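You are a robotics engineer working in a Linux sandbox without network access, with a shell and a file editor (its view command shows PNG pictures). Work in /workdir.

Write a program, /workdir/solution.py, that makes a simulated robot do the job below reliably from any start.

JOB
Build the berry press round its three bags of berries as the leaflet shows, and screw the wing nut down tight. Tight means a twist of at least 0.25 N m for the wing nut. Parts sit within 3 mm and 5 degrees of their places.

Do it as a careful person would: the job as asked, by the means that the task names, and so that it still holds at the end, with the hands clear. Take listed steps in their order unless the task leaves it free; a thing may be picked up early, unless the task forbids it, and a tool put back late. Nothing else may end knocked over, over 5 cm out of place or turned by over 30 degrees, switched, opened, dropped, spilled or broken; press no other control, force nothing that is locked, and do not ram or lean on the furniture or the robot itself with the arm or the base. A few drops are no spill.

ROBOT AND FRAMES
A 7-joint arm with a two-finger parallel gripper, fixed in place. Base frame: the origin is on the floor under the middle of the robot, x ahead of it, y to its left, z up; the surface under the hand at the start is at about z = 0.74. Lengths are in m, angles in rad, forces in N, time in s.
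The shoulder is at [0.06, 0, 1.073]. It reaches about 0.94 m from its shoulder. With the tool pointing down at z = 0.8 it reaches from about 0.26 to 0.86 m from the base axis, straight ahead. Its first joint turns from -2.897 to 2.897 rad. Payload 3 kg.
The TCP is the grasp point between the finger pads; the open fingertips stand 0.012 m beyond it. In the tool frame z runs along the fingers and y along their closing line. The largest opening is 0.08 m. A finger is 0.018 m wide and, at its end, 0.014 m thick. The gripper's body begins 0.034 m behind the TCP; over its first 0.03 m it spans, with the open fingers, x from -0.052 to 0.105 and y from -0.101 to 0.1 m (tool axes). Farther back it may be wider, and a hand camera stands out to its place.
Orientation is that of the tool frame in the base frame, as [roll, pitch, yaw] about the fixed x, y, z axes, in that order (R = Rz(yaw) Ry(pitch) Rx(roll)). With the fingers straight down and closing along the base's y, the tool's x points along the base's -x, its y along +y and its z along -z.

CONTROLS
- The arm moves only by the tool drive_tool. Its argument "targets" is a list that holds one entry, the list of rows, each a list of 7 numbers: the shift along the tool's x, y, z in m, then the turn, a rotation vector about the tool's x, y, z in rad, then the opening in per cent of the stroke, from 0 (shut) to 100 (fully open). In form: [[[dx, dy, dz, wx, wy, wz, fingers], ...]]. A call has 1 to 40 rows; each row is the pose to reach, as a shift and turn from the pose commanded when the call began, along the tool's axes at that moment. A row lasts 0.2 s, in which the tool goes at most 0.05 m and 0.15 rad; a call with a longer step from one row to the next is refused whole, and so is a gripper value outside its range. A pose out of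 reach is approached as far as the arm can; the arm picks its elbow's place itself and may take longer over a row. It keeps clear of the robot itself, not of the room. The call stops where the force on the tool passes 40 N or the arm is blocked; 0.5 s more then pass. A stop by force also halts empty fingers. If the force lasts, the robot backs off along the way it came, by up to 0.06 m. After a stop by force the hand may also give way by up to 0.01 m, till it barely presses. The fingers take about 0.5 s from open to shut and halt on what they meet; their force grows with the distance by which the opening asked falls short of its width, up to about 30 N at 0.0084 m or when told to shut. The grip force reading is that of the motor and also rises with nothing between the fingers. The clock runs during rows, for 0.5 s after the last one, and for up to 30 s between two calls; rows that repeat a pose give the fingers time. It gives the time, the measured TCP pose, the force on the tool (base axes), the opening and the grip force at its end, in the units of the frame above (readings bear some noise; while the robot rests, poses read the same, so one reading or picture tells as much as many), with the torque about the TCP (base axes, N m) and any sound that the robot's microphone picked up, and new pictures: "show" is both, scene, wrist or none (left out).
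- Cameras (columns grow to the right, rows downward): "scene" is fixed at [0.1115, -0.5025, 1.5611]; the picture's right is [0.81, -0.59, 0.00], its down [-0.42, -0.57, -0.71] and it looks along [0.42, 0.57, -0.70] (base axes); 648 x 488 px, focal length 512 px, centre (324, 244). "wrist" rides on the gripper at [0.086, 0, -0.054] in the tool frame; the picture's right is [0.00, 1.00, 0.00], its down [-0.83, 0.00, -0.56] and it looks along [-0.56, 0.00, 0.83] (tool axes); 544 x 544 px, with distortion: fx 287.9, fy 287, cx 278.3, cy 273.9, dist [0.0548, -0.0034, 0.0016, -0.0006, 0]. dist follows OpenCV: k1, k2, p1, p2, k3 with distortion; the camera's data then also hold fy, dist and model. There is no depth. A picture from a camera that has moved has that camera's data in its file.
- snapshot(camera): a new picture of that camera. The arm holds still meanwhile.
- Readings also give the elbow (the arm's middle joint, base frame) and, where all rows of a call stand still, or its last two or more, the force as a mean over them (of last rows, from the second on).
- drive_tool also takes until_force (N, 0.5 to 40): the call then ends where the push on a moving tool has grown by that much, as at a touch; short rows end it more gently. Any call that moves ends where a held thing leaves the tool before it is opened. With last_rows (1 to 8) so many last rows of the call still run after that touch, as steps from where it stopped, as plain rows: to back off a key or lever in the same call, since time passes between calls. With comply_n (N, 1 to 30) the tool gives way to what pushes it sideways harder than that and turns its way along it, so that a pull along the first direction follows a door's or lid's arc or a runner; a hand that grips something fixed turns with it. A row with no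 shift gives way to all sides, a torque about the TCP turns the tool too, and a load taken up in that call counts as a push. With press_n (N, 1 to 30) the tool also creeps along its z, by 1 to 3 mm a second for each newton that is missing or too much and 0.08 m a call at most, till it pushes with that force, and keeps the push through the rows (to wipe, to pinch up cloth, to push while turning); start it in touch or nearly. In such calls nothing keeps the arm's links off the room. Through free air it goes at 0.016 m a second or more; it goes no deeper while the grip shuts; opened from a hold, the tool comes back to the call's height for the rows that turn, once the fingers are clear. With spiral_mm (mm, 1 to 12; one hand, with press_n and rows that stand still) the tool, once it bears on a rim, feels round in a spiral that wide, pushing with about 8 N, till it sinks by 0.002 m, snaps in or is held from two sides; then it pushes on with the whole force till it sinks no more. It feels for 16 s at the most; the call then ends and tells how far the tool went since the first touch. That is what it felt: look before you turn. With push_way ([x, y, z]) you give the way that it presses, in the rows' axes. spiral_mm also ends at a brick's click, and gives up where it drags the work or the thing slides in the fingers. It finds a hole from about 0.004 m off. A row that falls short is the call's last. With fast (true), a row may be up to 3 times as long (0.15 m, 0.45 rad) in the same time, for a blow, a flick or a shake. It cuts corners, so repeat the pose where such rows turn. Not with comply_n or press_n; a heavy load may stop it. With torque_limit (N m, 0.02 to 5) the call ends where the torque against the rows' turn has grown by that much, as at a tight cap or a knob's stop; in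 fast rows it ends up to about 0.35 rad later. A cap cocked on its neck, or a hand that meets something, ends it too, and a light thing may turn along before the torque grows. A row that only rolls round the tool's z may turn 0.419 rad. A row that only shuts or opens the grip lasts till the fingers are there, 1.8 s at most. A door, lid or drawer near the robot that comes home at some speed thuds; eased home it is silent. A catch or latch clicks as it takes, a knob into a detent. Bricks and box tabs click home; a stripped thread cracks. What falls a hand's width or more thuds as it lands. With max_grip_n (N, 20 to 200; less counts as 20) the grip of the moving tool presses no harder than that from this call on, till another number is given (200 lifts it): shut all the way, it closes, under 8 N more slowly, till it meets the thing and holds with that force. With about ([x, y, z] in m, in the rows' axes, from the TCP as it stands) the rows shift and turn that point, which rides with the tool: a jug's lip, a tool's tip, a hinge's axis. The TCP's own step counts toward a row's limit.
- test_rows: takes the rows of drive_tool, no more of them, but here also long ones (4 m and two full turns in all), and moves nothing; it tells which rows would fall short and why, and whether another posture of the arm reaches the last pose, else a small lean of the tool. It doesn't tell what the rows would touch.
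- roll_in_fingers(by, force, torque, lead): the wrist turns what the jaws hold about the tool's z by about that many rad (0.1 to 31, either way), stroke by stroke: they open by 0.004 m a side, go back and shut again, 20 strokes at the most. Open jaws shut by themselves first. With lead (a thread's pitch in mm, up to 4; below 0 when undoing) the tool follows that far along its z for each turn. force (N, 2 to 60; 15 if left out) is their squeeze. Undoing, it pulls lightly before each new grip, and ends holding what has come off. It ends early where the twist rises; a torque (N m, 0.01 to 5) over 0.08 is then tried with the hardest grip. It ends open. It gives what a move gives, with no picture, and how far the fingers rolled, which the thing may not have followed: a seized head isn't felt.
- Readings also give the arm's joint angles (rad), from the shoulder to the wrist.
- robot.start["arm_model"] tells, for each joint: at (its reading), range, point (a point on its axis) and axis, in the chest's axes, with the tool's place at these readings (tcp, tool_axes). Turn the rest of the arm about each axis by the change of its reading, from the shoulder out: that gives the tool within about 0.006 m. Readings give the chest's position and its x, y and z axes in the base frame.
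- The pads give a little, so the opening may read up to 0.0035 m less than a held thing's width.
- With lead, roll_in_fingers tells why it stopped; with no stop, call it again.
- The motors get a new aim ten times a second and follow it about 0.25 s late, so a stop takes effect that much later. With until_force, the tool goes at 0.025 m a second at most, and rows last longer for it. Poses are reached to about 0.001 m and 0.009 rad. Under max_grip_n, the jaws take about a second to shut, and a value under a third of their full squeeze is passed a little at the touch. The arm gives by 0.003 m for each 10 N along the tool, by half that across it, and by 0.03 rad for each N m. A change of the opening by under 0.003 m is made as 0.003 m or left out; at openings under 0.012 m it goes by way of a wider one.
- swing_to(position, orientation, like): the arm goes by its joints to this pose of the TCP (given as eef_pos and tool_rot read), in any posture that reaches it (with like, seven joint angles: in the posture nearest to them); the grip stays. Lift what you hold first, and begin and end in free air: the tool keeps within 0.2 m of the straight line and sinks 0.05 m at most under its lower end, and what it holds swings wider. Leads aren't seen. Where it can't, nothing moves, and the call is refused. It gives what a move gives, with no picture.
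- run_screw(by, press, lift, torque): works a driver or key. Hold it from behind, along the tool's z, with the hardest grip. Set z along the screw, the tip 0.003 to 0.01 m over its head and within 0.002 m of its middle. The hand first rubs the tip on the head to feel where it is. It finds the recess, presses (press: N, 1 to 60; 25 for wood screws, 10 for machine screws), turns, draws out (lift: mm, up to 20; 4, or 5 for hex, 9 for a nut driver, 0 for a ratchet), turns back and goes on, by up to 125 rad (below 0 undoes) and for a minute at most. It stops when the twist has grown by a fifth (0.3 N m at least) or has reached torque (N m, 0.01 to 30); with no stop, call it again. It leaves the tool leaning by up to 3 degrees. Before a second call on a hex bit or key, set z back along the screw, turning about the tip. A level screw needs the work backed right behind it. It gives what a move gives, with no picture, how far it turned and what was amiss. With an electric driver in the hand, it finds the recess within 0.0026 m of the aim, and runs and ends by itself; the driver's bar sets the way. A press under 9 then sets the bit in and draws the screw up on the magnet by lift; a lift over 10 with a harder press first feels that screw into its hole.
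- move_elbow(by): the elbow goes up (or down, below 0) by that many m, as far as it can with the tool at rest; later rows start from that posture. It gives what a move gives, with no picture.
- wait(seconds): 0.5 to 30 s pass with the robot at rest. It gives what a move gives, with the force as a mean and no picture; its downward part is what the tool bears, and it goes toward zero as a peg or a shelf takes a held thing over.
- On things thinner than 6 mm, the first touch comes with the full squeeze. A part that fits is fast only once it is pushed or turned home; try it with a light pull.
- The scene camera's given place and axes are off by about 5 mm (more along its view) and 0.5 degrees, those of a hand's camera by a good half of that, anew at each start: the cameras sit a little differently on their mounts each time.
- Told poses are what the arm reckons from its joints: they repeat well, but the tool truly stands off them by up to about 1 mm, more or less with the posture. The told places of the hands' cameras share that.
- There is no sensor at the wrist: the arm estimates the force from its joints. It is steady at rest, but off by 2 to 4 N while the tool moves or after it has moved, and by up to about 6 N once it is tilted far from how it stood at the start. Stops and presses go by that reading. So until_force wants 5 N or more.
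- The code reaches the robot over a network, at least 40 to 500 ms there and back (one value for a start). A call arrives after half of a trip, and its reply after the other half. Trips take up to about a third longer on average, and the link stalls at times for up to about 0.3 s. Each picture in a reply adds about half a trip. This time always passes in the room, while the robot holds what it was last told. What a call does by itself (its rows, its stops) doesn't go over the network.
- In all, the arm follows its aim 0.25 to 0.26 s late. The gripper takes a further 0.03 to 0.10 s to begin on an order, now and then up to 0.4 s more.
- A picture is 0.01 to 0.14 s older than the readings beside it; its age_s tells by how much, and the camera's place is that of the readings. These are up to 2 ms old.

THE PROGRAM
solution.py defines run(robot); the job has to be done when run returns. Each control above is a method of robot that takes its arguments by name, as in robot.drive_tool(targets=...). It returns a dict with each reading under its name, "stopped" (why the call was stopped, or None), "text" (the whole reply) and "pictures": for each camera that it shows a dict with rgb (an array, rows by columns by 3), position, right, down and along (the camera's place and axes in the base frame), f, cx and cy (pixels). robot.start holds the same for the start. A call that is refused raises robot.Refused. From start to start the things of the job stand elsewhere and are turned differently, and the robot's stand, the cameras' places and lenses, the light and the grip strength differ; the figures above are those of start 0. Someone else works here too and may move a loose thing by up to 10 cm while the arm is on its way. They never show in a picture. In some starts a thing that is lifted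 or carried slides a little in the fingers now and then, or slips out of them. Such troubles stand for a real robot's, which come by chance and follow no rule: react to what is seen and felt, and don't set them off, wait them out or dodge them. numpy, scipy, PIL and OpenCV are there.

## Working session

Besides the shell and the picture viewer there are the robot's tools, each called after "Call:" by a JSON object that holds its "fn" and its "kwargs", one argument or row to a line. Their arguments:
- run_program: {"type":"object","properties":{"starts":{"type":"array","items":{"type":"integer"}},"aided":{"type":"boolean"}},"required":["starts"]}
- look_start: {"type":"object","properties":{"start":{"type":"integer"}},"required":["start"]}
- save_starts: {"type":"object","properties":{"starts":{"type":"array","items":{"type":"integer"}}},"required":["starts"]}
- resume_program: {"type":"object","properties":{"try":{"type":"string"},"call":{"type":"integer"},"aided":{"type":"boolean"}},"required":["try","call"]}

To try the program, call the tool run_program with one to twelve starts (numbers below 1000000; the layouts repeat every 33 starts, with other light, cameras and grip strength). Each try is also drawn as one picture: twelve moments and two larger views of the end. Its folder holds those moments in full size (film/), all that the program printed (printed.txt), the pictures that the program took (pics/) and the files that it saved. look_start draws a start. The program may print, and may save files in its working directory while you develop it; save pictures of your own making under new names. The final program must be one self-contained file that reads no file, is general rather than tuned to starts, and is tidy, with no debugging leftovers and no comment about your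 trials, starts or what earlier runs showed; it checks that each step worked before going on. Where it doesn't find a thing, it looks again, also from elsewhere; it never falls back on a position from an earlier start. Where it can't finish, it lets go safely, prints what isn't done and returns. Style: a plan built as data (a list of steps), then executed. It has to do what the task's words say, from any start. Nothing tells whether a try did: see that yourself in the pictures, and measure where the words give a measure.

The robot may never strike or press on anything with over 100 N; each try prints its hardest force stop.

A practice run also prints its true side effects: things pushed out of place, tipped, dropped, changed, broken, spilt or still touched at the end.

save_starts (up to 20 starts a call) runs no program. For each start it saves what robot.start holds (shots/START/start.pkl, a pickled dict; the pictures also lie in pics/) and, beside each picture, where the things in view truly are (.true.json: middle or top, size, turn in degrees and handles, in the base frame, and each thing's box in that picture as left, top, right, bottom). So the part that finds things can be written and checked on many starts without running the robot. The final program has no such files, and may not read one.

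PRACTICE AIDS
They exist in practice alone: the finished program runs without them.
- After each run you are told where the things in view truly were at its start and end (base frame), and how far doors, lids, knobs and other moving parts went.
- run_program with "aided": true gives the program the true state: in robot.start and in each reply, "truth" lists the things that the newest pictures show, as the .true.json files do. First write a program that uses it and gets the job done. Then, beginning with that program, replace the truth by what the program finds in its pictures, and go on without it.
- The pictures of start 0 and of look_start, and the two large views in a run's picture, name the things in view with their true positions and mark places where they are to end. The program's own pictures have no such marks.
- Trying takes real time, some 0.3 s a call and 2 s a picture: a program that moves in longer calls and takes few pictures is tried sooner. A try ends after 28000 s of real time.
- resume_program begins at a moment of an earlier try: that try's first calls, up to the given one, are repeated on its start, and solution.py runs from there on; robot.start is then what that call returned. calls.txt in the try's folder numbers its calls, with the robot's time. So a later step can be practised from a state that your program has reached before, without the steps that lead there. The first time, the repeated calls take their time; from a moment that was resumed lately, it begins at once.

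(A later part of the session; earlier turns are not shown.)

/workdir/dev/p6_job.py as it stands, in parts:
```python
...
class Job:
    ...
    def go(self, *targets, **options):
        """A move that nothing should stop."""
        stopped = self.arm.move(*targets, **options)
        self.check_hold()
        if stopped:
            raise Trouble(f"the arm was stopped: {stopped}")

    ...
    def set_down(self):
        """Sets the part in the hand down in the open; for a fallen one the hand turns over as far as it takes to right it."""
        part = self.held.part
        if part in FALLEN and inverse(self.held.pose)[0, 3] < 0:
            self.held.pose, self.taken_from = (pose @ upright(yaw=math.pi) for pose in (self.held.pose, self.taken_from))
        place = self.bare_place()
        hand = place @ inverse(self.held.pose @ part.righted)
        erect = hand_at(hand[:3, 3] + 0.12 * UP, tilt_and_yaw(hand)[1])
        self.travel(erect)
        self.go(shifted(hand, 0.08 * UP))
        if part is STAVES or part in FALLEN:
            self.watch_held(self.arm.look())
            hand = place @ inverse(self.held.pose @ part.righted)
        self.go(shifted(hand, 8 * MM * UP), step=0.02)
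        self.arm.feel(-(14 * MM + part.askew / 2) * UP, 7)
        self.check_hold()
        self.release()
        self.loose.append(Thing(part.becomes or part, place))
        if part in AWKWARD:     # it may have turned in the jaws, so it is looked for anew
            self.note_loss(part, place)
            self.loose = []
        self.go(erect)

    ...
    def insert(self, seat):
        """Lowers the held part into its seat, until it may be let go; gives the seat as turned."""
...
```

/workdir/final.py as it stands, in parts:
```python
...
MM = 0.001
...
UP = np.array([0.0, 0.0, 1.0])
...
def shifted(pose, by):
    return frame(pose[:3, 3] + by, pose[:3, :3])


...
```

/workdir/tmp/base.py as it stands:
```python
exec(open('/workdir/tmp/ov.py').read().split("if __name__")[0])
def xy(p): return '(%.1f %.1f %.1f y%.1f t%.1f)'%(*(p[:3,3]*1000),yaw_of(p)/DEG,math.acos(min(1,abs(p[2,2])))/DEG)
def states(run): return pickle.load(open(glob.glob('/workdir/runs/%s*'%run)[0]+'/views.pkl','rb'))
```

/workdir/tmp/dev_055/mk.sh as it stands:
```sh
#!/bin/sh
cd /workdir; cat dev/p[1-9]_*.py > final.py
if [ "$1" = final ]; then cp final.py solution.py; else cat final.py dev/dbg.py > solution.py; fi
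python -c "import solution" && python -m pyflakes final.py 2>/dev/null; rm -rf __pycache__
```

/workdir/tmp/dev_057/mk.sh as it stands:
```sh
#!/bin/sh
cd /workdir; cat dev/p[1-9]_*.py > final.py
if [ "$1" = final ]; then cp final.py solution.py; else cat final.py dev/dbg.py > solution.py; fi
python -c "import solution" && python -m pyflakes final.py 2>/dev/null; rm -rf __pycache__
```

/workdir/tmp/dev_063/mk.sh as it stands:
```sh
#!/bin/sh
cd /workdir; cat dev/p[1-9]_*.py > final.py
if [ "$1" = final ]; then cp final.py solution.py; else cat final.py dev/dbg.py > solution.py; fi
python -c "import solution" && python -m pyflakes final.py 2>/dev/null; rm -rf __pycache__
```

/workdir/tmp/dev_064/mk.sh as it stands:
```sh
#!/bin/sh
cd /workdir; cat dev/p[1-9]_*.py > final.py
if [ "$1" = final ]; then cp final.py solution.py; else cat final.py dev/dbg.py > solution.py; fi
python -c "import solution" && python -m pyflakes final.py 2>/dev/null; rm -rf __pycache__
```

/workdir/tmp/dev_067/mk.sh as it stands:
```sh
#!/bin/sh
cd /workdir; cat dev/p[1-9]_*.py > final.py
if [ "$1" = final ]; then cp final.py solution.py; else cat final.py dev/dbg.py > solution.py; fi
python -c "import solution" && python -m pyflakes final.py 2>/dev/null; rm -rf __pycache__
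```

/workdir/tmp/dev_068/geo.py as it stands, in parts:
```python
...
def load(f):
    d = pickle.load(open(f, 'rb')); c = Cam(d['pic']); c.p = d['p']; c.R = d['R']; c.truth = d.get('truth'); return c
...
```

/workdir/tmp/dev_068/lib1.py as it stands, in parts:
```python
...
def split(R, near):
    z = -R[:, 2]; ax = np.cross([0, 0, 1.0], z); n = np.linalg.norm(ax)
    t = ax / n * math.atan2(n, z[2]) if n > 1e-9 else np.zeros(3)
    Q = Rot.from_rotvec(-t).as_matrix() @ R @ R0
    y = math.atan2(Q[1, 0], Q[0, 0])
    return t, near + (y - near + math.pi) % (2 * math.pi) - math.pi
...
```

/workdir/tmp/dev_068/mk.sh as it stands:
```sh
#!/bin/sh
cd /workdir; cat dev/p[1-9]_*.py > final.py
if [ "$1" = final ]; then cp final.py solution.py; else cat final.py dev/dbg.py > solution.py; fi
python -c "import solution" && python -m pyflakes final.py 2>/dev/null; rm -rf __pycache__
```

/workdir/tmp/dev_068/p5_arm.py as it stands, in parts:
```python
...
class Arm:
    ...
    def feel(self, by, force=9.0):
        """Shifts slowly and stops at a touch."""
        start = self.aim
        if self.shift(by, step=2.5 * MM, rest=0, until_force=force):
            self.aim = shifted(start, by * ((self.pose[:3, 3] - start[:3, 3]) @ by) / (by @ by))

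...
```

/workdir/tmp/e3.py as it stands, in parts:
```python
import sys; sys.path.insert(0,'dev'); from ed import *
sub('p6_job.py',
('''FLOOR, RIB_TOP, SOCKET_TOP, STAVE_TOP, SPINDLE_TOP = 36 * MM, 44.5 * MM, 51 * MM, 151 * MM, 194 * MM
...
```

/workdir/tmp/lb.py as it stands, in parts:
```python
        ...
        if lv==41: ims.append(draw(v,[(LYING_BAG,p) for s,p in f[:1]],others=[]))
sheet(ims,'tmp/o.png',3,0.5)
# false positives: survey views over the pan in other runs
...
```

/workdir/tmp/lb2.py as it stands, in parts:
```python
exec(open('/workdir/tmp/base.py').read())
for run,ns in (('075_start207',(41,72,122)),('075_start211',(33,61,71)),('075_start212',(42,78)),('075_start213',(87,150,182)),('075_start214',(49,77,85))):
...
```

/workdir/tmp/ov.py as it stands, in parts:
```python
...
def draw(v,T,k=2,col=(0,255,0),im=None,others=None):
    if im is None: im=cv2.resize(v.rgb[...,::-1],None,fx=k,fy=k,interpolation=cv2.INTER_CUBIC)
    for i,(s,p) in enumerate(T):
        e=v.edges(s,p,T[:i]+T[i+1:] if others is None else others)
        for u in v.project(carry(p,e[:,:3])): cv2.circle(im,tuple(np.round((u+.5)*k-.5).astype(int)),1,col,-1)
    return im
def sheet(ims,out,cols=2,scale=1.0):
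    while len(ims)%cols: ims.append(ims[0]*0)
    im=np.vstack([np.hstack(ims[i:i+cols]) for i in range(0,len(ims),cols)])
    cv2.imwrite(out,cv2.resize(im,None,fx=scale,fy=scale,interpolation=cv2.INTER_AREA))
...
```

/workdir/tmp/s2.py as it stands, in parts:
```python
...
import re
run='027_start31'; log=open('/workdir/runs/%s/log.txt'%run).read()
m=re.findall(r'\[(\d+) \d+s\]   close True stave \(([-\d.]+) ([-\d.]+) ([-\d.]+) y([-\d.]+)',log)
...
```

```bash
cd /workdir && for s in 211 215 216; do echo == $s; grep -E "!!|  down |  took|stood|passed its limit|ring " runs/076_start$s/log.txt | cut -c1-170 | head -40; done; grep -B4 -A1 "passed its" runs/076_start211/all.txt runs/076_start215/all.txt | cut -c1-235
```

```text
== 211
[26 65s]   took bag (710.2 545.3 813.0 y40.0 t21.0) gap 45.5
[29 75s] !! DROP bag (-36.5 40.5 224.0 y-98.9 t9.4)
[29 75s] !! stand bag 1 between the ribs: the bag slipped out of the fingers
[38 92s] !! stand bag 1 between the ribs: the bag does not sit in its place
[48 120s]   down True lying bag3 (524.5 204.1 791.0 y175.6 t0.0)
[54 136s]   took lying bag3 (546.5 203.9 817.6 y21.1 t25.9) gap 46.7
[55 140s] !! stand bag 1 between the ribs: the lying bag slipped out of the fingers
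[65 168s]   down True lying bag3 (563.5 195.2 791.0 y162.2 t0.0)
[73 187s]   took lying bag3 (584.5 189.0 817.9 y12.2 t15.0) gap 52.0
[76 196s]   stop {} [0.3743, 0.5019, 0.7947] F [0.0, 0.1, -3.5] T [-0.03, -0.09, -0.02] gap 0.0498 stopped in row 6: the force on the tool passed its limit at 42 N (the r
[76 198s] !! stand bag 1 between the ribs: the arm was stopped: stopped in row 6: the force on the tool passed its limit at 42 N (the readings are from after the stop); t
[84 215s] stood (340.0 500.0 740.0 y170.0 t0.0)
[88 227s]   ring 0.94 (335.3 493.9 740.0 y-178.4 t0.0)
[90 236s]   ring 0.24 (335.3 493.9 740.0 y1.6 t0.0)
[90 236s]   down True lying bag2 (335.3 493.9 740.0 y-178.4 t0.0)
[95 252s]   took lying bag2 (314.1 493.3 765.7 y-178.4 t25.0) gap 45.2
[103 273s] stood (300.0 450.0 740.0 y-20.0 t0.0)
[111 287s]   took bag (710.5 454.9 813.0 y-20.0 t13.0) gap 45.5
[129 321s]   took bag (710.0 365.2 813.0 y150.0 t13.0) gap 45.5
[132 327s] !! DROP bag (-61.8 23.1 222.5 y-174.2 t2.2)
[132 327s] !! stand bag 2 between the ribs: the bag slipped out of the fingers
[141 345s] !! stand bag 2 between the ribs: the bag does not sit in its place
[175 452s]   took bag (300.6 449.6 809.0 y-110.0 t13.0) gap 45.2
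[187 477s]   down True lying bag3 (677.9 252.7 740.0 y119.2 t0.0)
[193 491s]   took lying bag3 (677.9 253.7 766.9 y-28.3 t14.9) gap 57.5
[201 510s] stood (340.0 500.0 740.0 y170.0 t0.0)
[206 523s]   ring 0.24 (341.1 499.0 740.0 y177.2 t0.0)
[208 532s]   ring 0.95 (341.1 499.0 740.0 y-2.8 t0.0)
[208 532s]   down True lying bag2 (341.1 499.0 740.0 y-2.8 t0.0)
[212 540s]   took lying bag2 (362.3 497.9 765.7 y-2.8 t25.0) gap 45.5
[220 558s] stood (300.0 450.0 740.0 y-20.0 t0.0)
[233 584s]   took bag (300.6 449.7 809.0 y-20.0 t13.0) gap 45.5
[246 604s] !! The press is built and the wing nut is tight.
== 215
[40 119s]   took bag (676.4 581.8 813.0 y40.0 t21.0) gap 46.0
[43 125s] !! DROP bag (-38.4 -118.9 221.6 y167.5 t0.4)
[43 125s] !! stand bag 1 between the ribs: the bag slipped out of the fingers
[63 189s]   took bag (666.5 492.4 813.0 y-30.0 t13.0) gap 45.6
[66 196s] !! DROP bag (-1.7 -12.1 222.2 y-135.4 t0.4)
[66 196s] !! stand bag 1 between the ribs: the bag slipped out of the fingers
[75 219s] !! stand bag 1 between the ribs: the bag does not sit in its place
[85 255s]   down True lying bag3 (511.3 223.9 791.0 y65.8 t0.0)
[90 273s]   took lying bag3 (512.2 224.5 817.9 y-81.7 t14.9) gap 47.3
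[94 286s]   stop {'until_force': 7} [0.2963, 0.5015, 0.7862] F [1.1, -0.5, 0.5] T [-0.04, 0.06, -0.12] gap 0.047 stopped in row 3: the force on the tool passed its limit 
[98 294s] stood (300.0 500.0 740.0 y160.0 t0.0)
[103 308s]   ring 0.92 (289.3 500.9 740.0 y176.4 t0.0)
[105 318s]   ring 0.28 (289.3 500.9 740.0 y-3.6 t0.0)
[105 318s]   down True lying bag2 (289.3 500.9 740.0 y176.4 t0.0)
[110 336s]   took lying bag2 (268.1 502.2 765.7 y176.4 t25.0) gap 45.1
[118 360s] stood (300.0 450.0 740.0 y-20.0 t0.0)
[126 377s]   took bag (657.2 403.0 813.0 y-20.0 t13.0) gap 45.4
[144 417s]   took bag (548.8 329.5 809.0 y-60.0 t13.0) gap 45.4
[164 458s]   took bag (299.3 450.2 809.0 y-140.0 t13.0) gap 45.4
[176 481s] !! The press is built and the wing nut is tight.
== 216
[25 70s]   took bag (696.1 521.3 813.0 y30.0 t17.0) gap 45.1
[29 82s] !! DROP bag (-6.7 -0.4 222.7 y-90.4 t7.1)
[29 82s] !! stand bag 1 between the ribs: the bag slipped out of the fingers
[38 102s] !! stand bag 1 between the ribs: the bag does not sit in its place
[48 131s]   down True lying bag3 (607.1 138.6 791.0 y38.9 t0.0)
[53 145s]   took lying bag3 (618.4 148.3 817.9 y6.4 t14.9) gap 52.9
[61 164s] stood (340.0 500.0 740.0 y-30.0 t0.0)
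[65 176s]   ring 0.96 (338.6 507.9 740.0 y-50.9 t0.0)
[67 185s]   ring 0.19 (338.6 507.9 740.0 y129.1 t0.0)
[67 185s]   down True lying bag2 (338.6 507.9 740.0 y-50.9 t0.0)
[73 203s]   took lying bag2 (352.0 491.4 765.7 y-50.9 t25.0) gap 45.9
[81 223s] stood (300.0 450.0 740.0 y-20.0 t0.0)
[91 241s]   took bag (688.1 431.9 813.0 y-20.0 t13.0) gap 45.4
[112 283s]   took bag (679.9 342.2 813.0 y110.0 t13.0) gap 44.8
[115 289s] !! DROP bag (-76.8 -60.6 222.6 y-143.7 t2.2)
[115 289s] !! stand bag 2 between the ribs: the bag slipped out of the fingers
[124 308s] !! stand bag 2 between the ribs: the bag does not sit in its place
[150 401s]   down True lying bag3 (591.9 118.1 791.0 y100.6 t0.0)
[158 420s]   took lying bag3 (596.4 96.7 817.9 y-49.4 t15.0) gap 51.3
[166 440s] stood (340.0 300.0 740.0 y150.0 t0.0)
[170 452s]   ring 0.95 (373.0 287.4 740.0 y-179.1 t0.0)
[174 464s]   ring 0.20 (373.0 287.4 740.0 y0.9 t0.0)
[174 464s]   down True lying bag2 (373.0 287.4 740.0 y-179.1 t0.0)
[178 477s]   ring 0.95 (379.8 287.6 740.0 y-177.9 t0.0)
[182 488s]   ring 0.21 (379.8 287.6 740.0 y2.1 t0.0)
[182 488s]   down True lying bag2 (379.8 287.6 740.0 y-177.9 t0.0)
[189 509s]   took lying bag2 (358.6 286.8 765.7 y-177.9 t25.0) gap 45.9
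[199 534s] stood (380.0 250.0 740.0 y-40.0 t0.0)
[207 550s]   took bag (299.8 449.3 809.0 y-40.0 t13.0) gap 45.6
[225 588s] !! stand bag 3 between the ribs: the bag is not where it was seen
[249 679s]   down True lying bag3 (314.1 221.1 740.0 y25.4 t0.0)
[251 683s]   down True lying bag3 (317.7 222.5 740.0 y26.5 t0.0)
[255 694s]   took lying bag3 (317.7 222.5 767.0 y26.5 t0.0) gap 45.1
[263 712s] stood (340.0 500.0 740.0 y-30.0 t0.0)
[267 723s]   ring 0.95 (335.5 503.1 740.0 y-31.3 t0.0)
[269 732s]   ring 0.21 (335.5 503.1 740.0 y148.7 t0.0)
[269 732s]   down True lying bag2 (335.5 503.1 740.0 y-31.3 t0.0)
[274 749s]   took lying bag2 (353.6 492.0 765.7 y-31.3 t25.0) gap 45.4
[282 768s] stood (300.0 450.0 740.0 y-20.0 t0.0)
[293 788s]   took bag (300.6 449.3 809.0 y-20.0 t13.0) gap 45.6
runs/076_start211/all.txt-72 185.1 drive_tool n2 last[0.0, 0.0, 0.0, 0.0, 0.0, 0.0, 0.0] {} -> [584.8, 190.8, 817.9] rpy[0.3, 14.9, -167.7] F[3.3, 1.8, 0.8] T[0.34, 0.06, -0.26] gap 0.0540 J[0.06, 0.56, 0.29, 1.97, -0.15, 0.9, -2.92] 
runs/076_start211/all.txt-73 186.9 drive_tool n3 last[-6.5, 0.0, -24.1, -0.0, 0.0, 0.0, 0.0] {} -> [584.0, 190.6, 842.5] rpy[0.3, 15.1, -167.8] F[1.2, 1.2, -5.0] T[0.35, 0.01, -0.32] gap 0.0520 J[0.05, 0.51, 0.3, 1.98, -0.13, 0.94, -2.
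runs/076_start211/all.txt-74 194.9 drive_tool n21 last[-158.4, -347.7, -3.6, -1.0, 15.0, -7.7, 0.0] {} -> [361.2, 496.5, 887.1] rpy[-0.1, 0.1, -159.8] F[1.7, -0.8, -1.8] T[0.12, -0.09, 0.0] gap 0.0498 J[0.48, 0.42, 0.55, 2.09, -0.33, 0
runs/076_start211/all.txt-75 196.3 drive_tool n4 last[0.1, -0.0, 40.0, 0.0, -15.0, 0.1, 0.0] {} -> [361.8, 496.9, 846.8] rpy[0.0, 15.0, -160.0] F[0.8, -1.7, -2.0] T[0.04, -0.09, -0.09] gap 0.0498 J[0.44, 0.61, 0.58, 1.92, -0.21, 0.92, 
runs/076_start211/all.txt:76 198.1 drive_tool n6 last[18.6, 0.0, 69.5, 0.0, 0.0, 0.0, 0.0] {} -> [374.3, 501.9, 794.7] rpy[1.1, 14.4, -160.3] F[0.0, 0.1, -3.5] T[-0.03, -0.09, -0.02] gap 0.0498 J[0.46, 0.73, 0.54, 1.88, -0.27, 0.84, -2
runs/076_start211/all.txt-77 204.1 drive_tool n11 last[-36.1, -1.1, -85.9, -1.2, 14.4, -0.4, 0.0] {} -> [361.5, 496.8, 888.7] rpy[0.2, -0.2, -160.0] F[1.2, -2.3, 0.0] T[0.22, 0.07, 0.19] gap 0.0498 J[0.44, 0.42, 0.6, 2.1, -0.36, 0.72, 
--
runs/076_start215/all.txt-90 272.8 drive_tool n3 last[3.1, 5.6, -24.2, 0.0, -0.0, -0.0, 0.0] {} -> [512.4, 225.0, 842.2] rpy[-13.1, -7.2, 98.3] F[0.6, 0.5, -2.6] T[-0.09, 0.1, -0.09] gap 0.0473 J[0.57, 0.37, -0.1, 2.18, -0.01, 0.85, -1
runs/076_start215/all.txt-91 282.0 drive_tool n25 last[-296.0, 185.0, -42.9, 15.9, 5.1, -93.6, 0.0] {} -> [298.6, 501.1, 888.7] rpy[-0.0, 0.0, -168.5] F[0.0, 0.4, -0.1] T[-0.07, -0.08, -0.16] gap 0.0472 J[0.89, 0.3, 0.24, 2.2, -0.12, 0
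runs/076_start215/all.txt-92 283.7 drive_tool n4 last[0.2, 0.1, 40.0, -13.0, 7.2, -0.0, 0.0] {} -> [299.4, 501.2, 848.0] rpy[-12.8, -7.2, -167.4] F[0.8, -0.2, -1.4] T[-0.19, 0.31, -0.08] gap 0.0472 J[1.04, 0.42, 0.13, 2.1, -0.41, 0.78,
runs/076_start215/all.txt-93 285.7 drive_tool n6 last[-9.0, -16.1, 69.6, 0.0, 0.0, 0.0, 0.0] {} -> [297.2, 501.1, 787.7] rpy[-14.1, -7.5, -167.6] F[-8.5, -9.9, 29.5] T[-0.74, -0.05, -0.27] gap 0.0470 J[1.09, 0.56, 0.08, 2.06, -0.46, 0.
runs/076_start215/all.txt:94 287.2 drive_tool n9 last[-2.8, -4.9, 21.3, 0.0, -0.0, 0.0, 0.0] {'until_force': 7} -> [296.3, 501.5, 786.2] rpy[-14.5, -7.6, -167.7] F[1.1, -0.5, 0.5] T[-0.04, 0.06, -0.12] gap 0.0470 J[1.1, 0.56, 0.08, 2.0
runs/076_start215/all.txt-95 288.5 drive_tool n2 last[0.0, 0.0, 0.0, 0.0, 0.0, 0.0, 62.9] {} -> [296.2, 501.6, 786.3] rpy[-14.5, -7.7, -167.7] F[1.2, 0.0, -0.2] T[-0.03, 0.11, -0.08] gap 0.0502 J[1.1, 0.56, 0.08, 2.06, -0.46, 0.71, -1.
```

```bash
cd /workdir && grep -n "def feel" -A 22 dev/p5_arm.py; cat > tmp/e4.py <<'E'
import sys; sys.path.insert(0,'dev'); from ed import *
sub('p6_job.py',
('''        self.go(shifted(hand, 8 * MM * UP), step=0.02)
        self.arm.feel(-(14 * MM + part.askew / 2) * UP, 7)
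''','''        above = 40 * MM if part.askew else 8 * MM       # what was taken at a slant may droop
        self.go(shifted(hand, above * UP), step=0.02)
        self.arm.feel(-(above + 6 * MM + part.askew / 2) * UP, 7)
'''))
E
python tmp/e4.py
```

```text
129:    def feel(self, by, force=9.0):
130-        """Shifts slowly and stops at a touch."""
131-        start = self.aim
132-        if self.shift(by, step=2.5 * MM, rest=0, until_force=force):
133-            self.aim = shifted(start, by * ((self.pose[:3, 3] - start[:3, 3]) @ by) / (by @ by))
134-
135-    def roll(self, angle, step=0.3, **options):
136-        count = max(1, math.ceil(abs(angle) / step))
137-        return self.drive([self.aim @ upright(yaw=angle * (k + 1) / count) for k in range(count)], **options)
138-
139-    def jaws(self, opening):
140-        self.opening = min(opening, FULLY_OPEN)
141-        self.drive([self.aim] * 2)
142-
143-    def centre(self, point, target):
144-        """Brings a point that rides with the hand over the target; a small hop frees the joints from sticking."""
145-        for _ in range(3):
146-            error = (target - carry(self.pose, point)) * [1, 1, 0]
147-            if np.linalg.norm(error) < 0.5 * MM:
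148-                return
149-            self.move(shifted(self.aim, error + 4 * MM * UP), shifted(self.aim, error), rest=1)
150-
151-    def contorted(self):
```

```bash
cd /workdir && rm -rf tmp/dev_077 && cp -r dev tmp/dev_077 && dev/mk.sh; cat tmp/overdrop.py >> solution.py; echo '_OVER=(dict(stave=0.3),1); _STOP="put the hoop"' >> solution.py; python -c "import ast;ast.parse(open('solution.py').read())"
```

```text
(no output)
```

Call:
{"fn": "run_program", "kwargs": {
  "starts": [217,218,219,220,221,222,223,224]
}}

```text
start 217: the program ran to its end; ended at 1275 s after 550 calls; force stops 0; side effects: none; picture: runs/077_start217/film.png
truly, at the start (base frame, m): berry press pan middle [0.613, 0.211, 0.837], turned 104.0 degrees; muslin berry bag middle [0.71, 0.595, 0.783], turned -90.0 degrees; muslin berry bag middle [0.71, 0.505, 0.783], turned -90.0 degrees; muslin berry bag middle [0.71, 0.415, 0.783], turned -90.0 degrees; press stave middle [0.53, 0.605, 0.801], turned -90.0 degrees; press stave middle [0.53, 0.555, 0.801], turned -90.0 degrees; press stave middle [0.53, 0.505, 0.801], turned -90.0 degrees; press stave middle [0.53, 0.455, 0.801], turned -90.0 degrees; press stave middle [0.53, 0.405, 0.801], turned -90.0 degrees; press stave middle [0.615, 0.605, 0.801], turned -90.0 degrees; press stave middle [0.615, 0.555, 0.801], turned -90.0 degrees; press stave middle [0.615, 0.505, 0.801], turned -90.0 degrees; press stave middle [0.615, 0.455, 0.801], turned -90.0 degrees; press stave middle [0.615, 0.405, 0.801], turned -90.0 degrees; basket hoop middle [0.621, -0.093, 0.754], turned -92.0 degrees; pressing board middle [0.462, -0.071, 0.758], turned -92.0 degrees
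truly, at the end (base frame, m): berry press pan middle [0.613, 0.211, 0.837], turned 104.0 degrees; muslin berry bag middle [0.607, 0.24, 0.815], turned 164.0 degrees; muslin berry bag middle [0.565, 0.199, 0.815], turned -56.0 degrees; muslin berry bag middle [0.623, 0.182, 0.815], turned 54.0 degrees; press stave middle [0.484, 0.605, 0.801], turned -91.0 degrees; press stave middle [0.57, 0.34, 0.745], turned -180.0 degrees; press stave middle [0.564, 0.255, 0.825], turned -58.0 degrees; press stave middle [0.643, 0.261, 0.833], turned -130.0 degrees; press stave middle [0.666, 0.225, 0.833], turned -165.0 degrees; press stave middle [0.57, 0.604, 0.801], turned -91.0 degrees; press stave middle [0.568, 0.554, 0.801], turned -91.0 degrees; press stave middle [0.567, 0.504, 0.801], turned -90.0 degrees; press stave middle [0.559, 0.254, 0.839], turned -58.0 degrees; press stave middle [0.603, 0.277, 0.833], turned -94.0 degrees; basket hoop middle [0.621, -0.093, 0.754], turned -92.0 degrees; pressing board middle [0.462, -0.071, 0.758], turned -92.0 degrees
[443 985s] !! stand stave 4 in its socket: the stave does not go into its place
[483 1072s] !! stand stave 4 in its socket: the stave slipped out of the fingers
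[492 1091s] !! stand stave 4 in its socket: the stave does not sit in its place
[540 1255s] !! stand stave 4 in its socket: the stave slipped out of the fingers
[549 1273s] !! stand stave 4 in its socket: the stave does not sit in its place
[550 1275s] !! Not done: stand stave 4 in its socket; stand stave 5 in its socket; stand stave 6 in its socket; stand stave 7 in its socket; stand stave 8 in its socket; 
cpu 211

start 218: the program ran to its end; ended at 633 s after 313 calls; force stops 0; side effects: none; picture: runs/077_start218/film.png
truly, at the start (base frame, m): berry press pan middle [0.588, 0.207, 0.837], turned 4.0 degrees; muslin berry bag middle [0.702, 0.592, 0.783], turned -92.0 degrees; muslin berry bag middle [0.698, 0.502, 0.783], turned -92.0 degrees; muslin berry bag middle [0.695, 0.413, 0.783], turned -92.0 degrees; press stave middle [0.522, 0.609, 0.801], turned -92.0 degrees; press stave middle [0.52, 0.559, 0.801], turned -92.0 degrees; press stave middle [0.518, 0.509, 0.801], turned -92.0 degrees; press stave middle [0.517, 0.459, 0.801], turned -92.0 degrees; press stave middle [0.515, 0.409, 0.801], turned -92.0 degrees; press stave middle [0.607, 0.606, 0.801], turned -92.0 degrees; press stave middle [0.605, 0.556, 0.801], turned -92.0 degrees; press stave middle [0.603, 0.506, 0.801], turned -92.0 degrees; press stave middle [0.601, 0.456, 0.801], turned -92.0 degrees; press stave middle [0.6, 0.406, 0.801], turned -92.0 degrees; basket hoop middle [0.625, -0.08, 0.754], turned -83.0 degrees; pressing board middle [0.464, -0.082, 0.758], turned -83.0 degrees
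truly, at the end (base frame, m): berry press pan middle [0.588, 0.207, 0.837], turned 4.0 degrees; muslin berry bag middle [0.618, 0.207, 0.815], turned 62.0 degrees; muslin berry bag middle [0.584, 0.256, 0.815], turned -108.0 degrees; muslin berry bag middle [0.558, 0.203, 0.815], turned -18.0 degrees; press stave middle [0.519, 0.239, 0.833], turned -14.0 degrees; press stave middle [0.583, 0.291, 0.833], turned -86.0 degrees; press stave middle [0.652, 0.248, 0.833], turned -158.0 degrees; press stave middle [0.632, 0.168, 0.833], turned 130.0 degrees; press stave middle [0.592, 0.152, 0.833], turned -86.0 degrees; press stave middle [0.55, 0.163, 0.833], turned -122.0 degrees; press stave middle [0.522, 0.196, 0.833], turned -158.0 degrees; press stave middle [0.542, 0.276, 0.833], turned 130.0 degrees; press stave middle [0.625, 0.281, 0.833], turned -122.0 degrees; press stave middle [0.655, 0.205, 0.833], turned -14.0 degrees; basket hoop middle [0.625, -0.08, 0.754], turned -83.0 degrees; pressing board middle [0.464, -0.082, 0.758], turned -83.0 degrees
[181 352s] !! DROP stave (-57.1 41.4 193.3 y-126.1 t0.2)
[181 352s] !! stand stave 5 in its socket: the stave slipped out of the fingers
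[313 633s] !! The press is built and the wing nut is tight.
cpu 71

start 219: the program ran to its end; ended at 449 s after 188 calls; force stops 1, the hardest at 40 N; side effects: none; picture: runs/077_start219/film.png
truly, at the start (base frame, m): berry press pan middle [0.552, 0.148, 0.837], turned -82.0 degrees; muslin berry bag middle [0.697, 0.542, 0.783], turned -93.0 degrees; muslin berry bag middle [0.693, 0.452, 0.783], turned -93.0 degrees; muslin berry bag middle [0.688, 0.362, 0.783], turned -93.0 degrees; press stave middle [0.518, 0.561, 0.801], turned -93.0 degrees; press stave middle [0.515, 0.511, 0.801], turned -93.0 degrees; press stave middle [0.513, 0.461, 0.801], turned -93.0 degrees; press stave middle [0.51, 0.411, 0.801], turned -93.0 degrees; press stave middle [0.508, 0.361, 0.801], turned -93.0 degrees; press stave middle [0.603, 0.557, 0.801], turned -93.0 degrees; press stave middle [0.6, 0.507, 0.801], turned -93.0 degrees; press stave middle [0.598, 0.457, 0.801], turned -93.0 degrees; press stave middle [0.595, 0.407, 0.801], turned -93.0 degrees; press stave middle [0.593, 0.357, 0.801], turned -93.0 degrees; basket hoop middle [0.634, -0.168, 0.754], turned -103.0 degrees; pressing board middle [0.482, -0.116, 0.758], turned -103.0 degrees
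truly, at the end (base frame, m): berry press pan middle [0.552, 0.148, 0.837], turned -82.0 degrees; muslin berry bag middle [0.555, 0.118, 0.815], turned -15.0 degrees; muslin berry bag middle [0.602, 0.156, 0.815], turned 165.0 degrees; muslin berry bag middle [0.545, 0.178, 0.815], turned 15.0 degrees; press stave middle [0.518, 0.561, 0.801], turned -93.0 degrees; press stave middle [0.515, 0.511, 0.801], turned -93.0 degrees; press stave middle [0.513, 0.461, 0.801], turned -93.0 degrees; press stave middle [0.498, 0.14, 0.833], turned -172.0 degrees; press stave middle [0.522, 0.068, 0.801], turned 62.0 degrees; press stave middle [0.603, 0.557, 0.801], turned -93.0 degrees; press stave middle [0.6, 0.507, 0.801], turned -93.0 degrees; press stave middle [0.598, 0.457, 0.801], turned -93.0 degrees; press stave middle [0.595, 0.407, 0.801], turned -93.0 degrees; press stave middle [0.591, 0.357, 0.801], turned -93.0 degrees; basket hoop middle [0.634, -0.168, 0.754], turned -103.0 degrees; pressing board middle [0.482, -0.116, 0.758], turned -103.0 degrees
[182 432s] !! stand stave 2 in its socket: the hand cannot bring the stave to its place
[182 432s] !! stand stave 2 in its socket: the hand cannot bring the stave to its place
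[182 432s] !! stand stave 2 in its socket: the hand cannot bring the stave to its place
[182 432s] !! stand stave 2 in its socket: the hand cannot bring the stave to its place
[182 432s] !! stand stave 2 in its socket: the hand cannot bring the stave to its place
[188 448s] !! Not done: stand stave 2 in its socket; stand stave 3 in its socket; stand stave 4 in its socket; stand stave 5 in its socket; stand stave 6 in its socket; s
cpu 53

start 220: the program ran to its end; ended at 1891 s after 524 calls; force stops 0; side effects: none; picture: runs/077_start220/film.png
truly, at the start (base frame, m): berry press pan middle [0.686, 0.08, 0.837], turned -93.0 degrees; muslin berry bag middle [0.771, 0.457, 0.783], turned -87.0 degrees; muslin berry bag middle [0.777, 0.367, 0.783], turned -87.0 degrees; muslin berry bag middle [0.782, 0.277, 0.783], turned -87.0 degrees; press stave middle [0.591, 0.456, 0.801], turned -87.0 degrees; press stave middle [0.594, 0.406, 0.801], turned -87.0 degrees; press stave middle [0.597, 0.356, 0.801], turned -87.0 degrees; press stave middle [0.6, 0.306, 0.801], turned -87.0 degrees; press stave middle [0.603, 0.256, 0.801], turned -87.0 degrees; press stave middle [0.676, 0.461, 0.801], turned -87.0 degrees; press stave middle [0.679, 0.411, 0.801], turned -87.0 degrees; press stave middle [0.682, 0.361, 0.801], turned -87.0 degrees; press stave middle [0.685, 0.311, 0.801], turned -87.0 degrees; press stave middle [0.688, 0.261, 0.801], turned -87.0 degrees; basket hoop middle [0.745, -0.209, 0.754], turned -93.0 degrees; pressing board middle [0.587, -0.182, 0.758], turned -93.0 degrees
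truly, at the end (base frame, m): berry press pan middle [0.686, 0.08, 0.837], turned -93.0 degrees; muslin berry bag middle [0.683, 0.05, 0.815], turned -19.0 degrees; muslin berry bag middle [0.736, 0.079, 0.815], turned 141.0 degrees; muslin berry bag middle [0.686, 0.11, 0.815], turned -89.0 degrees; press stave middle [0.771, 0.077, 0.833], turned -3.0 degrees; press stave middle [0.677, 0.014, 0.833], turned -110.0 degrees; press stave middle [0.643, 0.041, 0.833], turned -147.0 degrees; press stave middle [0.631, 0.083, 0.833], turned -3.0 degrees; press stave middle [0.598, 0.147, 0.83], turned 156.0 degrees; press stave middle [0.683, 0.147, 0.833], turned -75.0 degrees; press stave middle [0.726, 0.145, 0.833], turned -111.0 degrees; press stave middle [0.76, 0.118, 0.833], turned -147.0 degrees; press stave middle [0.756, 0.036, 0.833], turned -39.0 degrees; press stave middle [0.72, 0.012, 0.833], turned -75.0 degrees; basket hoop middle [0.745, -0.209, 0.754], turned -93.0 degrees; pressing board middle [0.587, -0.182, 0.758], turned -93.0 degrees
[459 1515s] !! stand stave 10 in its socket: no stave is to be seen
[471 1604s] !! stand stave 10 in its socket: the hand cannot get at the fallen stave
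[483 1672s] !! stand stave 10 in its socket: the hand cannot get at the fallen stave
[495 1738s] !! stand stave 10 in its socket: the hand cannot get at the fallen stave
[523 1858s] !! stand stave 10 in its socket: no stave is to be seen
[524 1891s] !! Not done: stand stave 10 in its socket; leave the staves' tray where it stood
cpu 845

start 221: the program ran to its end; ended at 1028 s after 408 calls; force stops 0; side effects: none; picture: runs/077_start221/film.png
truly, at the start (base frame, m): berry press pan middle [0.582, 0.153, 0.837], turned -71.0 degrees; muslin berry bag middle [0.686, 0.544, 0.783], turned -95.0 degrees; muslin berry bag middle [0.678, 0.454, 0.783], turned -95.0 degrees; muslin berry bag middle [0.671, 0.364, 0.783], turned -95.0 degrees; press stave middle [0.507, 0.569, 0.801], turned -95.0 degrees; press stave middle [0.503, 0.519, 0.801], turned -95.0 degrees; press stave middle [0.499, 0.469, 0.801], turned -95.0 degrees; press stave middle [0.495, 0.419, 0.801], turned -95.0 degrees; press stave middle [0.491, 0.369, 0.801], turned -95.0 degrees; press stave middle [0.592, 0.562, 0.801], turned -95.0 degrees; press stave middle [0.588, 0.512, 0.801], turned -95.0 degrees; press stave middle [0.584, 0.462, 0.801], turned -95.0 degrees; press stave middle [0.579, 0.412, 0.801], turned -95.0 degrees; press stave middle [0.575, 0.362, 0.801], turned -95.0 degrees; basket hoop middle [0.634, -0.13, 0.754], turned -82.0 degrees; pressing board middle [0.473, -0.137, 0.758], turned -82.0 degrees
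truly, at the end (base frame, m): berry press pan middle [0.582, 0.153, 0.837], turned -71.0 degrees; muslin berry bag middle [0.59, 0.123, 0.815], turned -16.0 degrees; muslin berry bag middle [0.63, 0.168, 0.815], turned -36.0 degrees; muslin berry bag middle [0.57, 0.181, 0.815], turned 13.0 degrees; press stave middle [0.637, 0.214, 0.833], turned -125.0 degrees; press stave middle [0.663, 0.137, 0.833], turned -17.0 degrees; press stave middle [0.597, 0.088, 0.833], turned -89.0 degrees; press stave middle [0.556, 0.101, 0.833], turned -125.0 degrees; press stave middle [0.53, 0.135, 0.833], turned -161.0 degrees; press stave middle [0.555, 0.214, 0.833], turned -53.0 degrees; press stave middle [0.595, 0.227, 0.833], turned -89.0 degrees; press stave middle [0.662, 0.18, 0.833], turned -161.0 degrees; press stave middle [0.638, 0.102, 0.833], turned -53.0 degrees; press stave middle [0.53, 0.179, 0.833], turned 163.0 degrees; basket hoop middle [0.634, -0.13, 0.754], turned -82.0 degrees; pressing board middle [0.473, -0.137, 0.758], turned -82.0 degrees
[124 242s] !! DROP stave (2.4 -10.4 222.4 y-19.5 t0.3)
[124 242s] !! stand stave 3 in its socket: the stave slipped out of the fingers
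[133 264s] !! stand stave 3 in its socket: the stave does not sit in its place
[322 714s] !! stand stave 10 in its socket: no stave is to be seen
[350 836s] !! stand stave 10 in its socket: no stave is to be seen
[408 1028s] !! The press is built and the wing nut is tight.
cpu 323

start 222: the program ran to its end; ended at 629 s after 306 calls; force stops 0; side effects: none; picture: runs/077_start222/film.png
truly, at the start (base frame, m): berry press pan middle [0.606, 0.242, 0.837], turned -171.0 degrees; muslin berry bag middle [0.694, 0.643, 0.783], turned -90.0 degrees; muslin berry bag middle [0.694, 0.553, 0.783], turned -90.0 degrees; muslin berry bag middle [0.695, 0.463, 0.783], turned -90.0 degrees; press stave middle [0.514, 0.653, 0.801], turned -90.0 degrees; press stave middle [0.514, 0.603, 0.801], turned -90.0 degrees; press stave middle [0.514, 0.553, 0.801], turned -90.0 degrees; press stave middle [0.514, 0.503, 0.801], turned -90.0 degrees; press stave middle [0.515, 0.453, 0.801], turned -90.0 degrees; press stave middle [0.599, 0.653, 0.801], turned -90.0 degrees; press stave middle [0.599, 0.603, 0.801], turned -90.0 degrees; press stave middle [0.599, 0.553, 0.801], turned -90.0 degrees; press stave middle [0.599, 0.503, 0.801], turned -90.0 degrees; press stave middle [0.6, 0.453, 0.801], turned -90.0 degrees; basket hoop middle [0.644, -0.037, 0.754], turned -94.0 degrees; pressing board middle [0.486, -0.007, 0.758], turned -94.0 degrees
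truly, at the end (base frame, m): berry press pan middle [0.606, 0.242, 0.837], turned -171.0 degrees; muslin berry bag middle [0.575, 0.24, 0.815], turned -111.0 degrees; muslin berry bag middle [0.614, 0.194, 0.815], turned 36.0 degrees; muslin berry bag middle [0.635, 0.25, 0.815], turned -20.0 degrees; press stave middle [0.677, 0.217, 0.833], turned -9.0 degrees; press stave middle [0.62, 0.159, 0.833], turned -81.0 degrees; press stave middle [0.546, 0.196, 0.833], turned -153.0 degrees; press stave middle [0.559, 0.277, 0.833], turned 135.0 degrees; press stave middle [0.597, 0.297, 0.833], turned -81.0 degrees; press stave middle [0.639, 0.29, 0.833], turned -117.0 degrees; press stave middle [0.67, 0.26, 0.833], turned -152.0 degrees; press stave middle [0.658, 0.179, 0.833], turned -45.0 degrees; press stave middle [0.577, 0.165, 0.833], turned -117.0 degrees; press stave middle [0.539, 0.238, 0.833], turned -9.0 degrees; basket hoop middle [0.644, -0.037, 0.754], turned -94.0 degrees; pressing board middle [0.486, -0.007, 0.758], turned -94.0 degrees
[60 153s] !! stand bag 2 between the ribs: the bag slipped out of the fingers
[112 245s] !! DROP stave (69.2 0.0 209.1 y-89.9 t0.2)
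[112 245s] !! stand stave 1 in its socket: the stave slipped out of the fingers
[306 629s] !! The press is built and the wing nut is tight.
cpu 71

start 223: the program ran to its end; ended at 879 s after 380 calls; force stops 0; side effects: none; picture: runs/077_start223/film.png
truly, at the start (base frame, m): berry press pan middle [0.583, 0.21, 0.837], turned 174.0 degrees; muslin berry bag middle [0.696, 0.601, 0.783], turned -90.0 degrees; muslin berry bag middle [0.695, 0.511, 0.783], turned -90.0 degrees; muslin berry bag middle [0.694, 0.421, 0.783], turned -90.0 degrees; press stave middle [0.516, 0.613, 0.801], turned -90.0 degrees; press stave middle [0.515, 0.563, 0.801], turned -90.0 degrees; press stave middle [0.515, 0.513, 0.801], turned -90.0 degrees; press stave middle [0.515, 0.463, 0.801], turned -90.0 degrees; press stave middle [0.514, 0.413, 0.801], turned -90.0 degrees; press stave middle [0.601, 0.612, 0.801], turned -90.0 degrees; press stave middle [0.6, 0.562, 0.801], turned -90.0 degrees; press stave middle [0.6, 0.512, 0.801], turned -90.0 degrees; press stave middle [0.6, 0.462, 0.801], turned -90.0 degrees; press stave middle [0.599, 0.412, 0.801], turned -90.0 degrees; basket hoop middle [0.644, -0.065, 0.754], turned -87.0 degrees; pressing board middle [0.483, -0.057, 0.758], turned -87.0 degrees
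truly, at the end (base frame, m): berry press pan middle [0.583, 0.21, 0.837], turned 174.0 degrees; muslin berry bag middle [0.552, 0.214, 0.815], turned -126.0 degrees; muslin berry bag middle [0.613, 0.209, 0.815], turned -16.0 degrees; press stave middle [0.518, 0.223, 0.833], turned 156.0 degrees; press stave middle [0.546, 0.255, 0.833], turned -60.0 degrees; press stave middle [0.589, 0.264, 0.833], turned -96.0 degrees; press stave middle [0.649, 0.21, 0.833], turned -168.0 degrees; press stave middle [0.513, 0.18, 0.833], turned -168.0 degrees; press stave middle [0.628, 0.247, 0.833], turned 48.0 degrees; pressing board middle [0.483, -0.057, 0.758], turned -87.0 degrees; pressing block middle [0.659, -0.201, 0.759], turned -87.0 degrees; press staves tray middle [0.582, 0.513, 0.752], turned -90.0 degrees
[146 341s] !! DROP stave (50.9 61.2 221.5 y-27.9 t0.1)
[146 341s] !! stand stave 3 in its socket: the stave slipped out of the fingers
[155 362s] !! stand stave 3 in its socket: the stave does not sit in its place
[380 878s] !! The press is built and the wing nut is tight.
cpu 77

start 224: the program ran to its end; ended at 620 s after 332 calls; force stops 0; side effects: none; picture: runs/077_start224/film.png
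truly, at the start (base frame, m): berry press pan middle [0.569, 0.116, 0.837], turned -93.0 degrees; muslin berry bag middle [0.683, 0.482, 0.783], turned -92.0 degrees; muslin berry bag middle [0.68, 0.392, 0.783], turned -92.0 degrees; muslin berry bag middle [0.678, 0.302, 0.783], turned -92.0 degrees; press stave middle [0.503, 0.497, 0.801], turned -92.0 degrees; press stave middle [0.501, 0.447, 0.801], turned -92.0 degrees; press stave middle [0.5, 0.397, 0.801], turned -92.0 degrees; press stave middle [0.499, 0.347, 0.801], turned -92.0 degrees; press stave middle [0.497, 0.297, 0.801], turned -92.0 degrees; press stave middle [0.588, 0.495, 0.801], turned -92.0 degrees; press stave middle [0.586, 0.445, 0.801], turned -92.0 degrees; press stave middle [0.585, 0.395, 0.801], turned -92.0 degrees; press stave middle [0.584, 0.345, 0.801], turned -92.0 degrees; press stave middle [0.582, 0.295, 0.801], turned -92.0 degrees; basket hoop middle [0.658, -0.148, 0.754], turned -86.0 degrees; pressing board middle [0.498, -0.141, 0.758], turned -86.0 degrees
truly, at the end (base frame, m): berry press pan middle [0.569, 0.116, 0.837], turned -93.0 degrees; muslin berry bag middle [0.566, 0.085, 0.815], turned 35.0 degrees; muslin berry bag middle [0.62, 0.114, 0.815], turned -34.0 degrees; muslin berry bag middle [0.568, 0.146, 0.815], turned -4.0 degrees; press stave middle [0.643, 0.153, 0.833], turned -147.0 degrees; press stave middle [0.639, 0.071, 0.833], turned -39.0 degrees; press stave middle [0.526, 0.077, 0.833], turned -147.0 degrees; press stave middle [0.514, 0.119, 0.833], turned 177.0 degrees; press stave middle [0.53, 0.159, 0.833], turned -39.0 degrees; press stave middle [0.567, 0.183, 0.833], turned -75.0 degrees; press stave middle [0.609, 0.18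, 0.833], turned -111.0 degrees; press stave middle [0.654, 0.112, 0.833], turned -3.0 degrees; press stave middle [0.603, 0.048, 0.833], turned -75.0 degrees; press stave middle [0.56, 0.05, 0.833], turned -111.0 degrees; basket hoop middle [0.658, -0.148, 0.754], turned -86.0 degrees; pressing board middle [0.498, -0.141, 0.758], turned -86.0 degrees
[84 163s] !! DROP stave (79.1 -65.7 222.1 y-56.5 t0.0)
[84 163s] !! stand stave 1 in its socket: the stave slipped out of the fingers
[93 183s] !! stand stave 1 in its socket: the stave does not sit in its place
[332 620s] !! The press is built and the wing nut is tight.
cpu 70
```

```bash
cd /workdir && dev/mk.sh final && grep -c "_OVER\|_DROP" solution.py; wc -l solution.py; for s in 217 219 220; do echo == $s; grep -E "!!|stood|passed its limit" runs/077_start$s/log.txt | cut -c1-150 | uniq | head -14; done
```

```text
0
1808 solution.py
== 217
[159 324s] !! DROP stave (-23.6 89.8 221.8 y15.0 t0.4)
[159 324s] !! stand stave 4 in its socket: the stave slipped out of the fingers
[168 343s] !! stand stave 4 in its socket: the stave does not sit in its place
[267 611s] !! stand stave 4 in its socket: the stave does not go into its place
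[327 738s] !! stand stave 4 in its socket: the stave does not go into its place
[384 860s] !! stand stave 4 in its socket: the stave does not go into its place
[443 985s] !! stand stave 4 in its socket: the stave does not go into its place
[483 1072s] !! stand stave 4 in its socket: the stave slipped out of the fingers
[492 1091s] !! stand stave 4 in its socket: the stave does not sit in its place
[540 1255s] !! stand stave 4 in its socket: the stave slipped out of the fingers
[549 1273s] !! stand stave 4 in its socket: the stave does not sit in its place
[550 1275s] !! Not done: stand stave 4 in its socket; stand stave 5 in its socket; stand stave 6 in its socket; stand stave 7 in its socket; stand sta
== 219
[83 198s] !! DROP stave (68.4 -6.2 222.2 y92.2 t0.2)
[83 198s] !! stand stave 1 in its socket: the stave slipped out of the fingers
[92 220s] !! stand stave 1 in its socket: the stave does not sit in its place
[182 428s]   stop {} [0.5177, 0.1013, 0.9127] F [-0.5, -0.1, 0.7] T [0.1, 0.33, -0.04] gap 0.0097 stopped in row 13: the force on the tool passed its 
[182 432s] !! stand stave 2 in its socket: the arm was stopped: stopped in row 13: the force on the tool passed its limit at 40 N (the readings are fr
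[182 432s] !! stand stave 2 in its socket: the hand cannot bring the stave to its place
[188 448s] !! Not done: stand stave 2 in its socket; stand stave 3 in its socket; stand stave 4 in its socket; stand stave 5 in its socket; stand stav
== 220
[83 210s] !! DROP stave (77.1 -34.1 221.8 y108.9 t0.1)
[83 210s] !! stand stave 1 in its socket: the stave slipped out of the fingers
[92 233s] !! stand stave 1 in its socket: the stave does not sit in its place
[317 845s] !! stand stave 10 in its socket: no stave is to be seen
[345 978s] !! stand stave 10 in its socket: no stave is to be seen
[373 1108s] !! stand stave 10 in its socket: no stave is to be seen
[401 1243s] !! stand stave 10 in its socket: no stave is to be seen
[429 1376s] !! stand stave 10 in its socket: no stave is to be seen
[459 1515s] !! stand stave 10 in its socket: no stave is to be seen
[471 1604s] !! stand stave 10 in its socket: the hand cannot get at the fallen stave
[483 1672s] !! stand stave 10 in its socket: the hand cannot get at the fallen stave
[495 1738s] !! stand stave 10 in its socket: the hand cannot get at the fallen stave
[523 1858s] !! stand stave 10 in its socket: no stave is to be seen
[524 1891s] !! Not done: stand stave 10 in its socket; leave the staves' tray where it stood
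```

```bash
cd /workdir && export OMP_NUM_THREADS=1 && cat > tmp/sh.py <<'E'
exec(open('/workdir/tmp/base.py').read())
ims=[]
for run in ('077_start217','077_start219','077_start220','077_start223'):
    L=open('runs/%s/log.txt'%run).read().split('\n')
    n=int([l for l in L if 'DROP' in l][0][1:].split()[0])
    V=states(run); after=[v['n'] for v in V if v['n']>n]
    for k in ((2,4) if not run.endswith('223') else ()):
        v,st=load(run,after[k]); im=draw(v,[]); cv2.putText(im,run[-3:]+' %d'%after[k],(10,40),0,1.3,(255,0,0),3); ims.append(im)
sheet(ims,'tmp/o.png',3,0.42)
E
python tmp/sh.py
```

```text
(no output)
```

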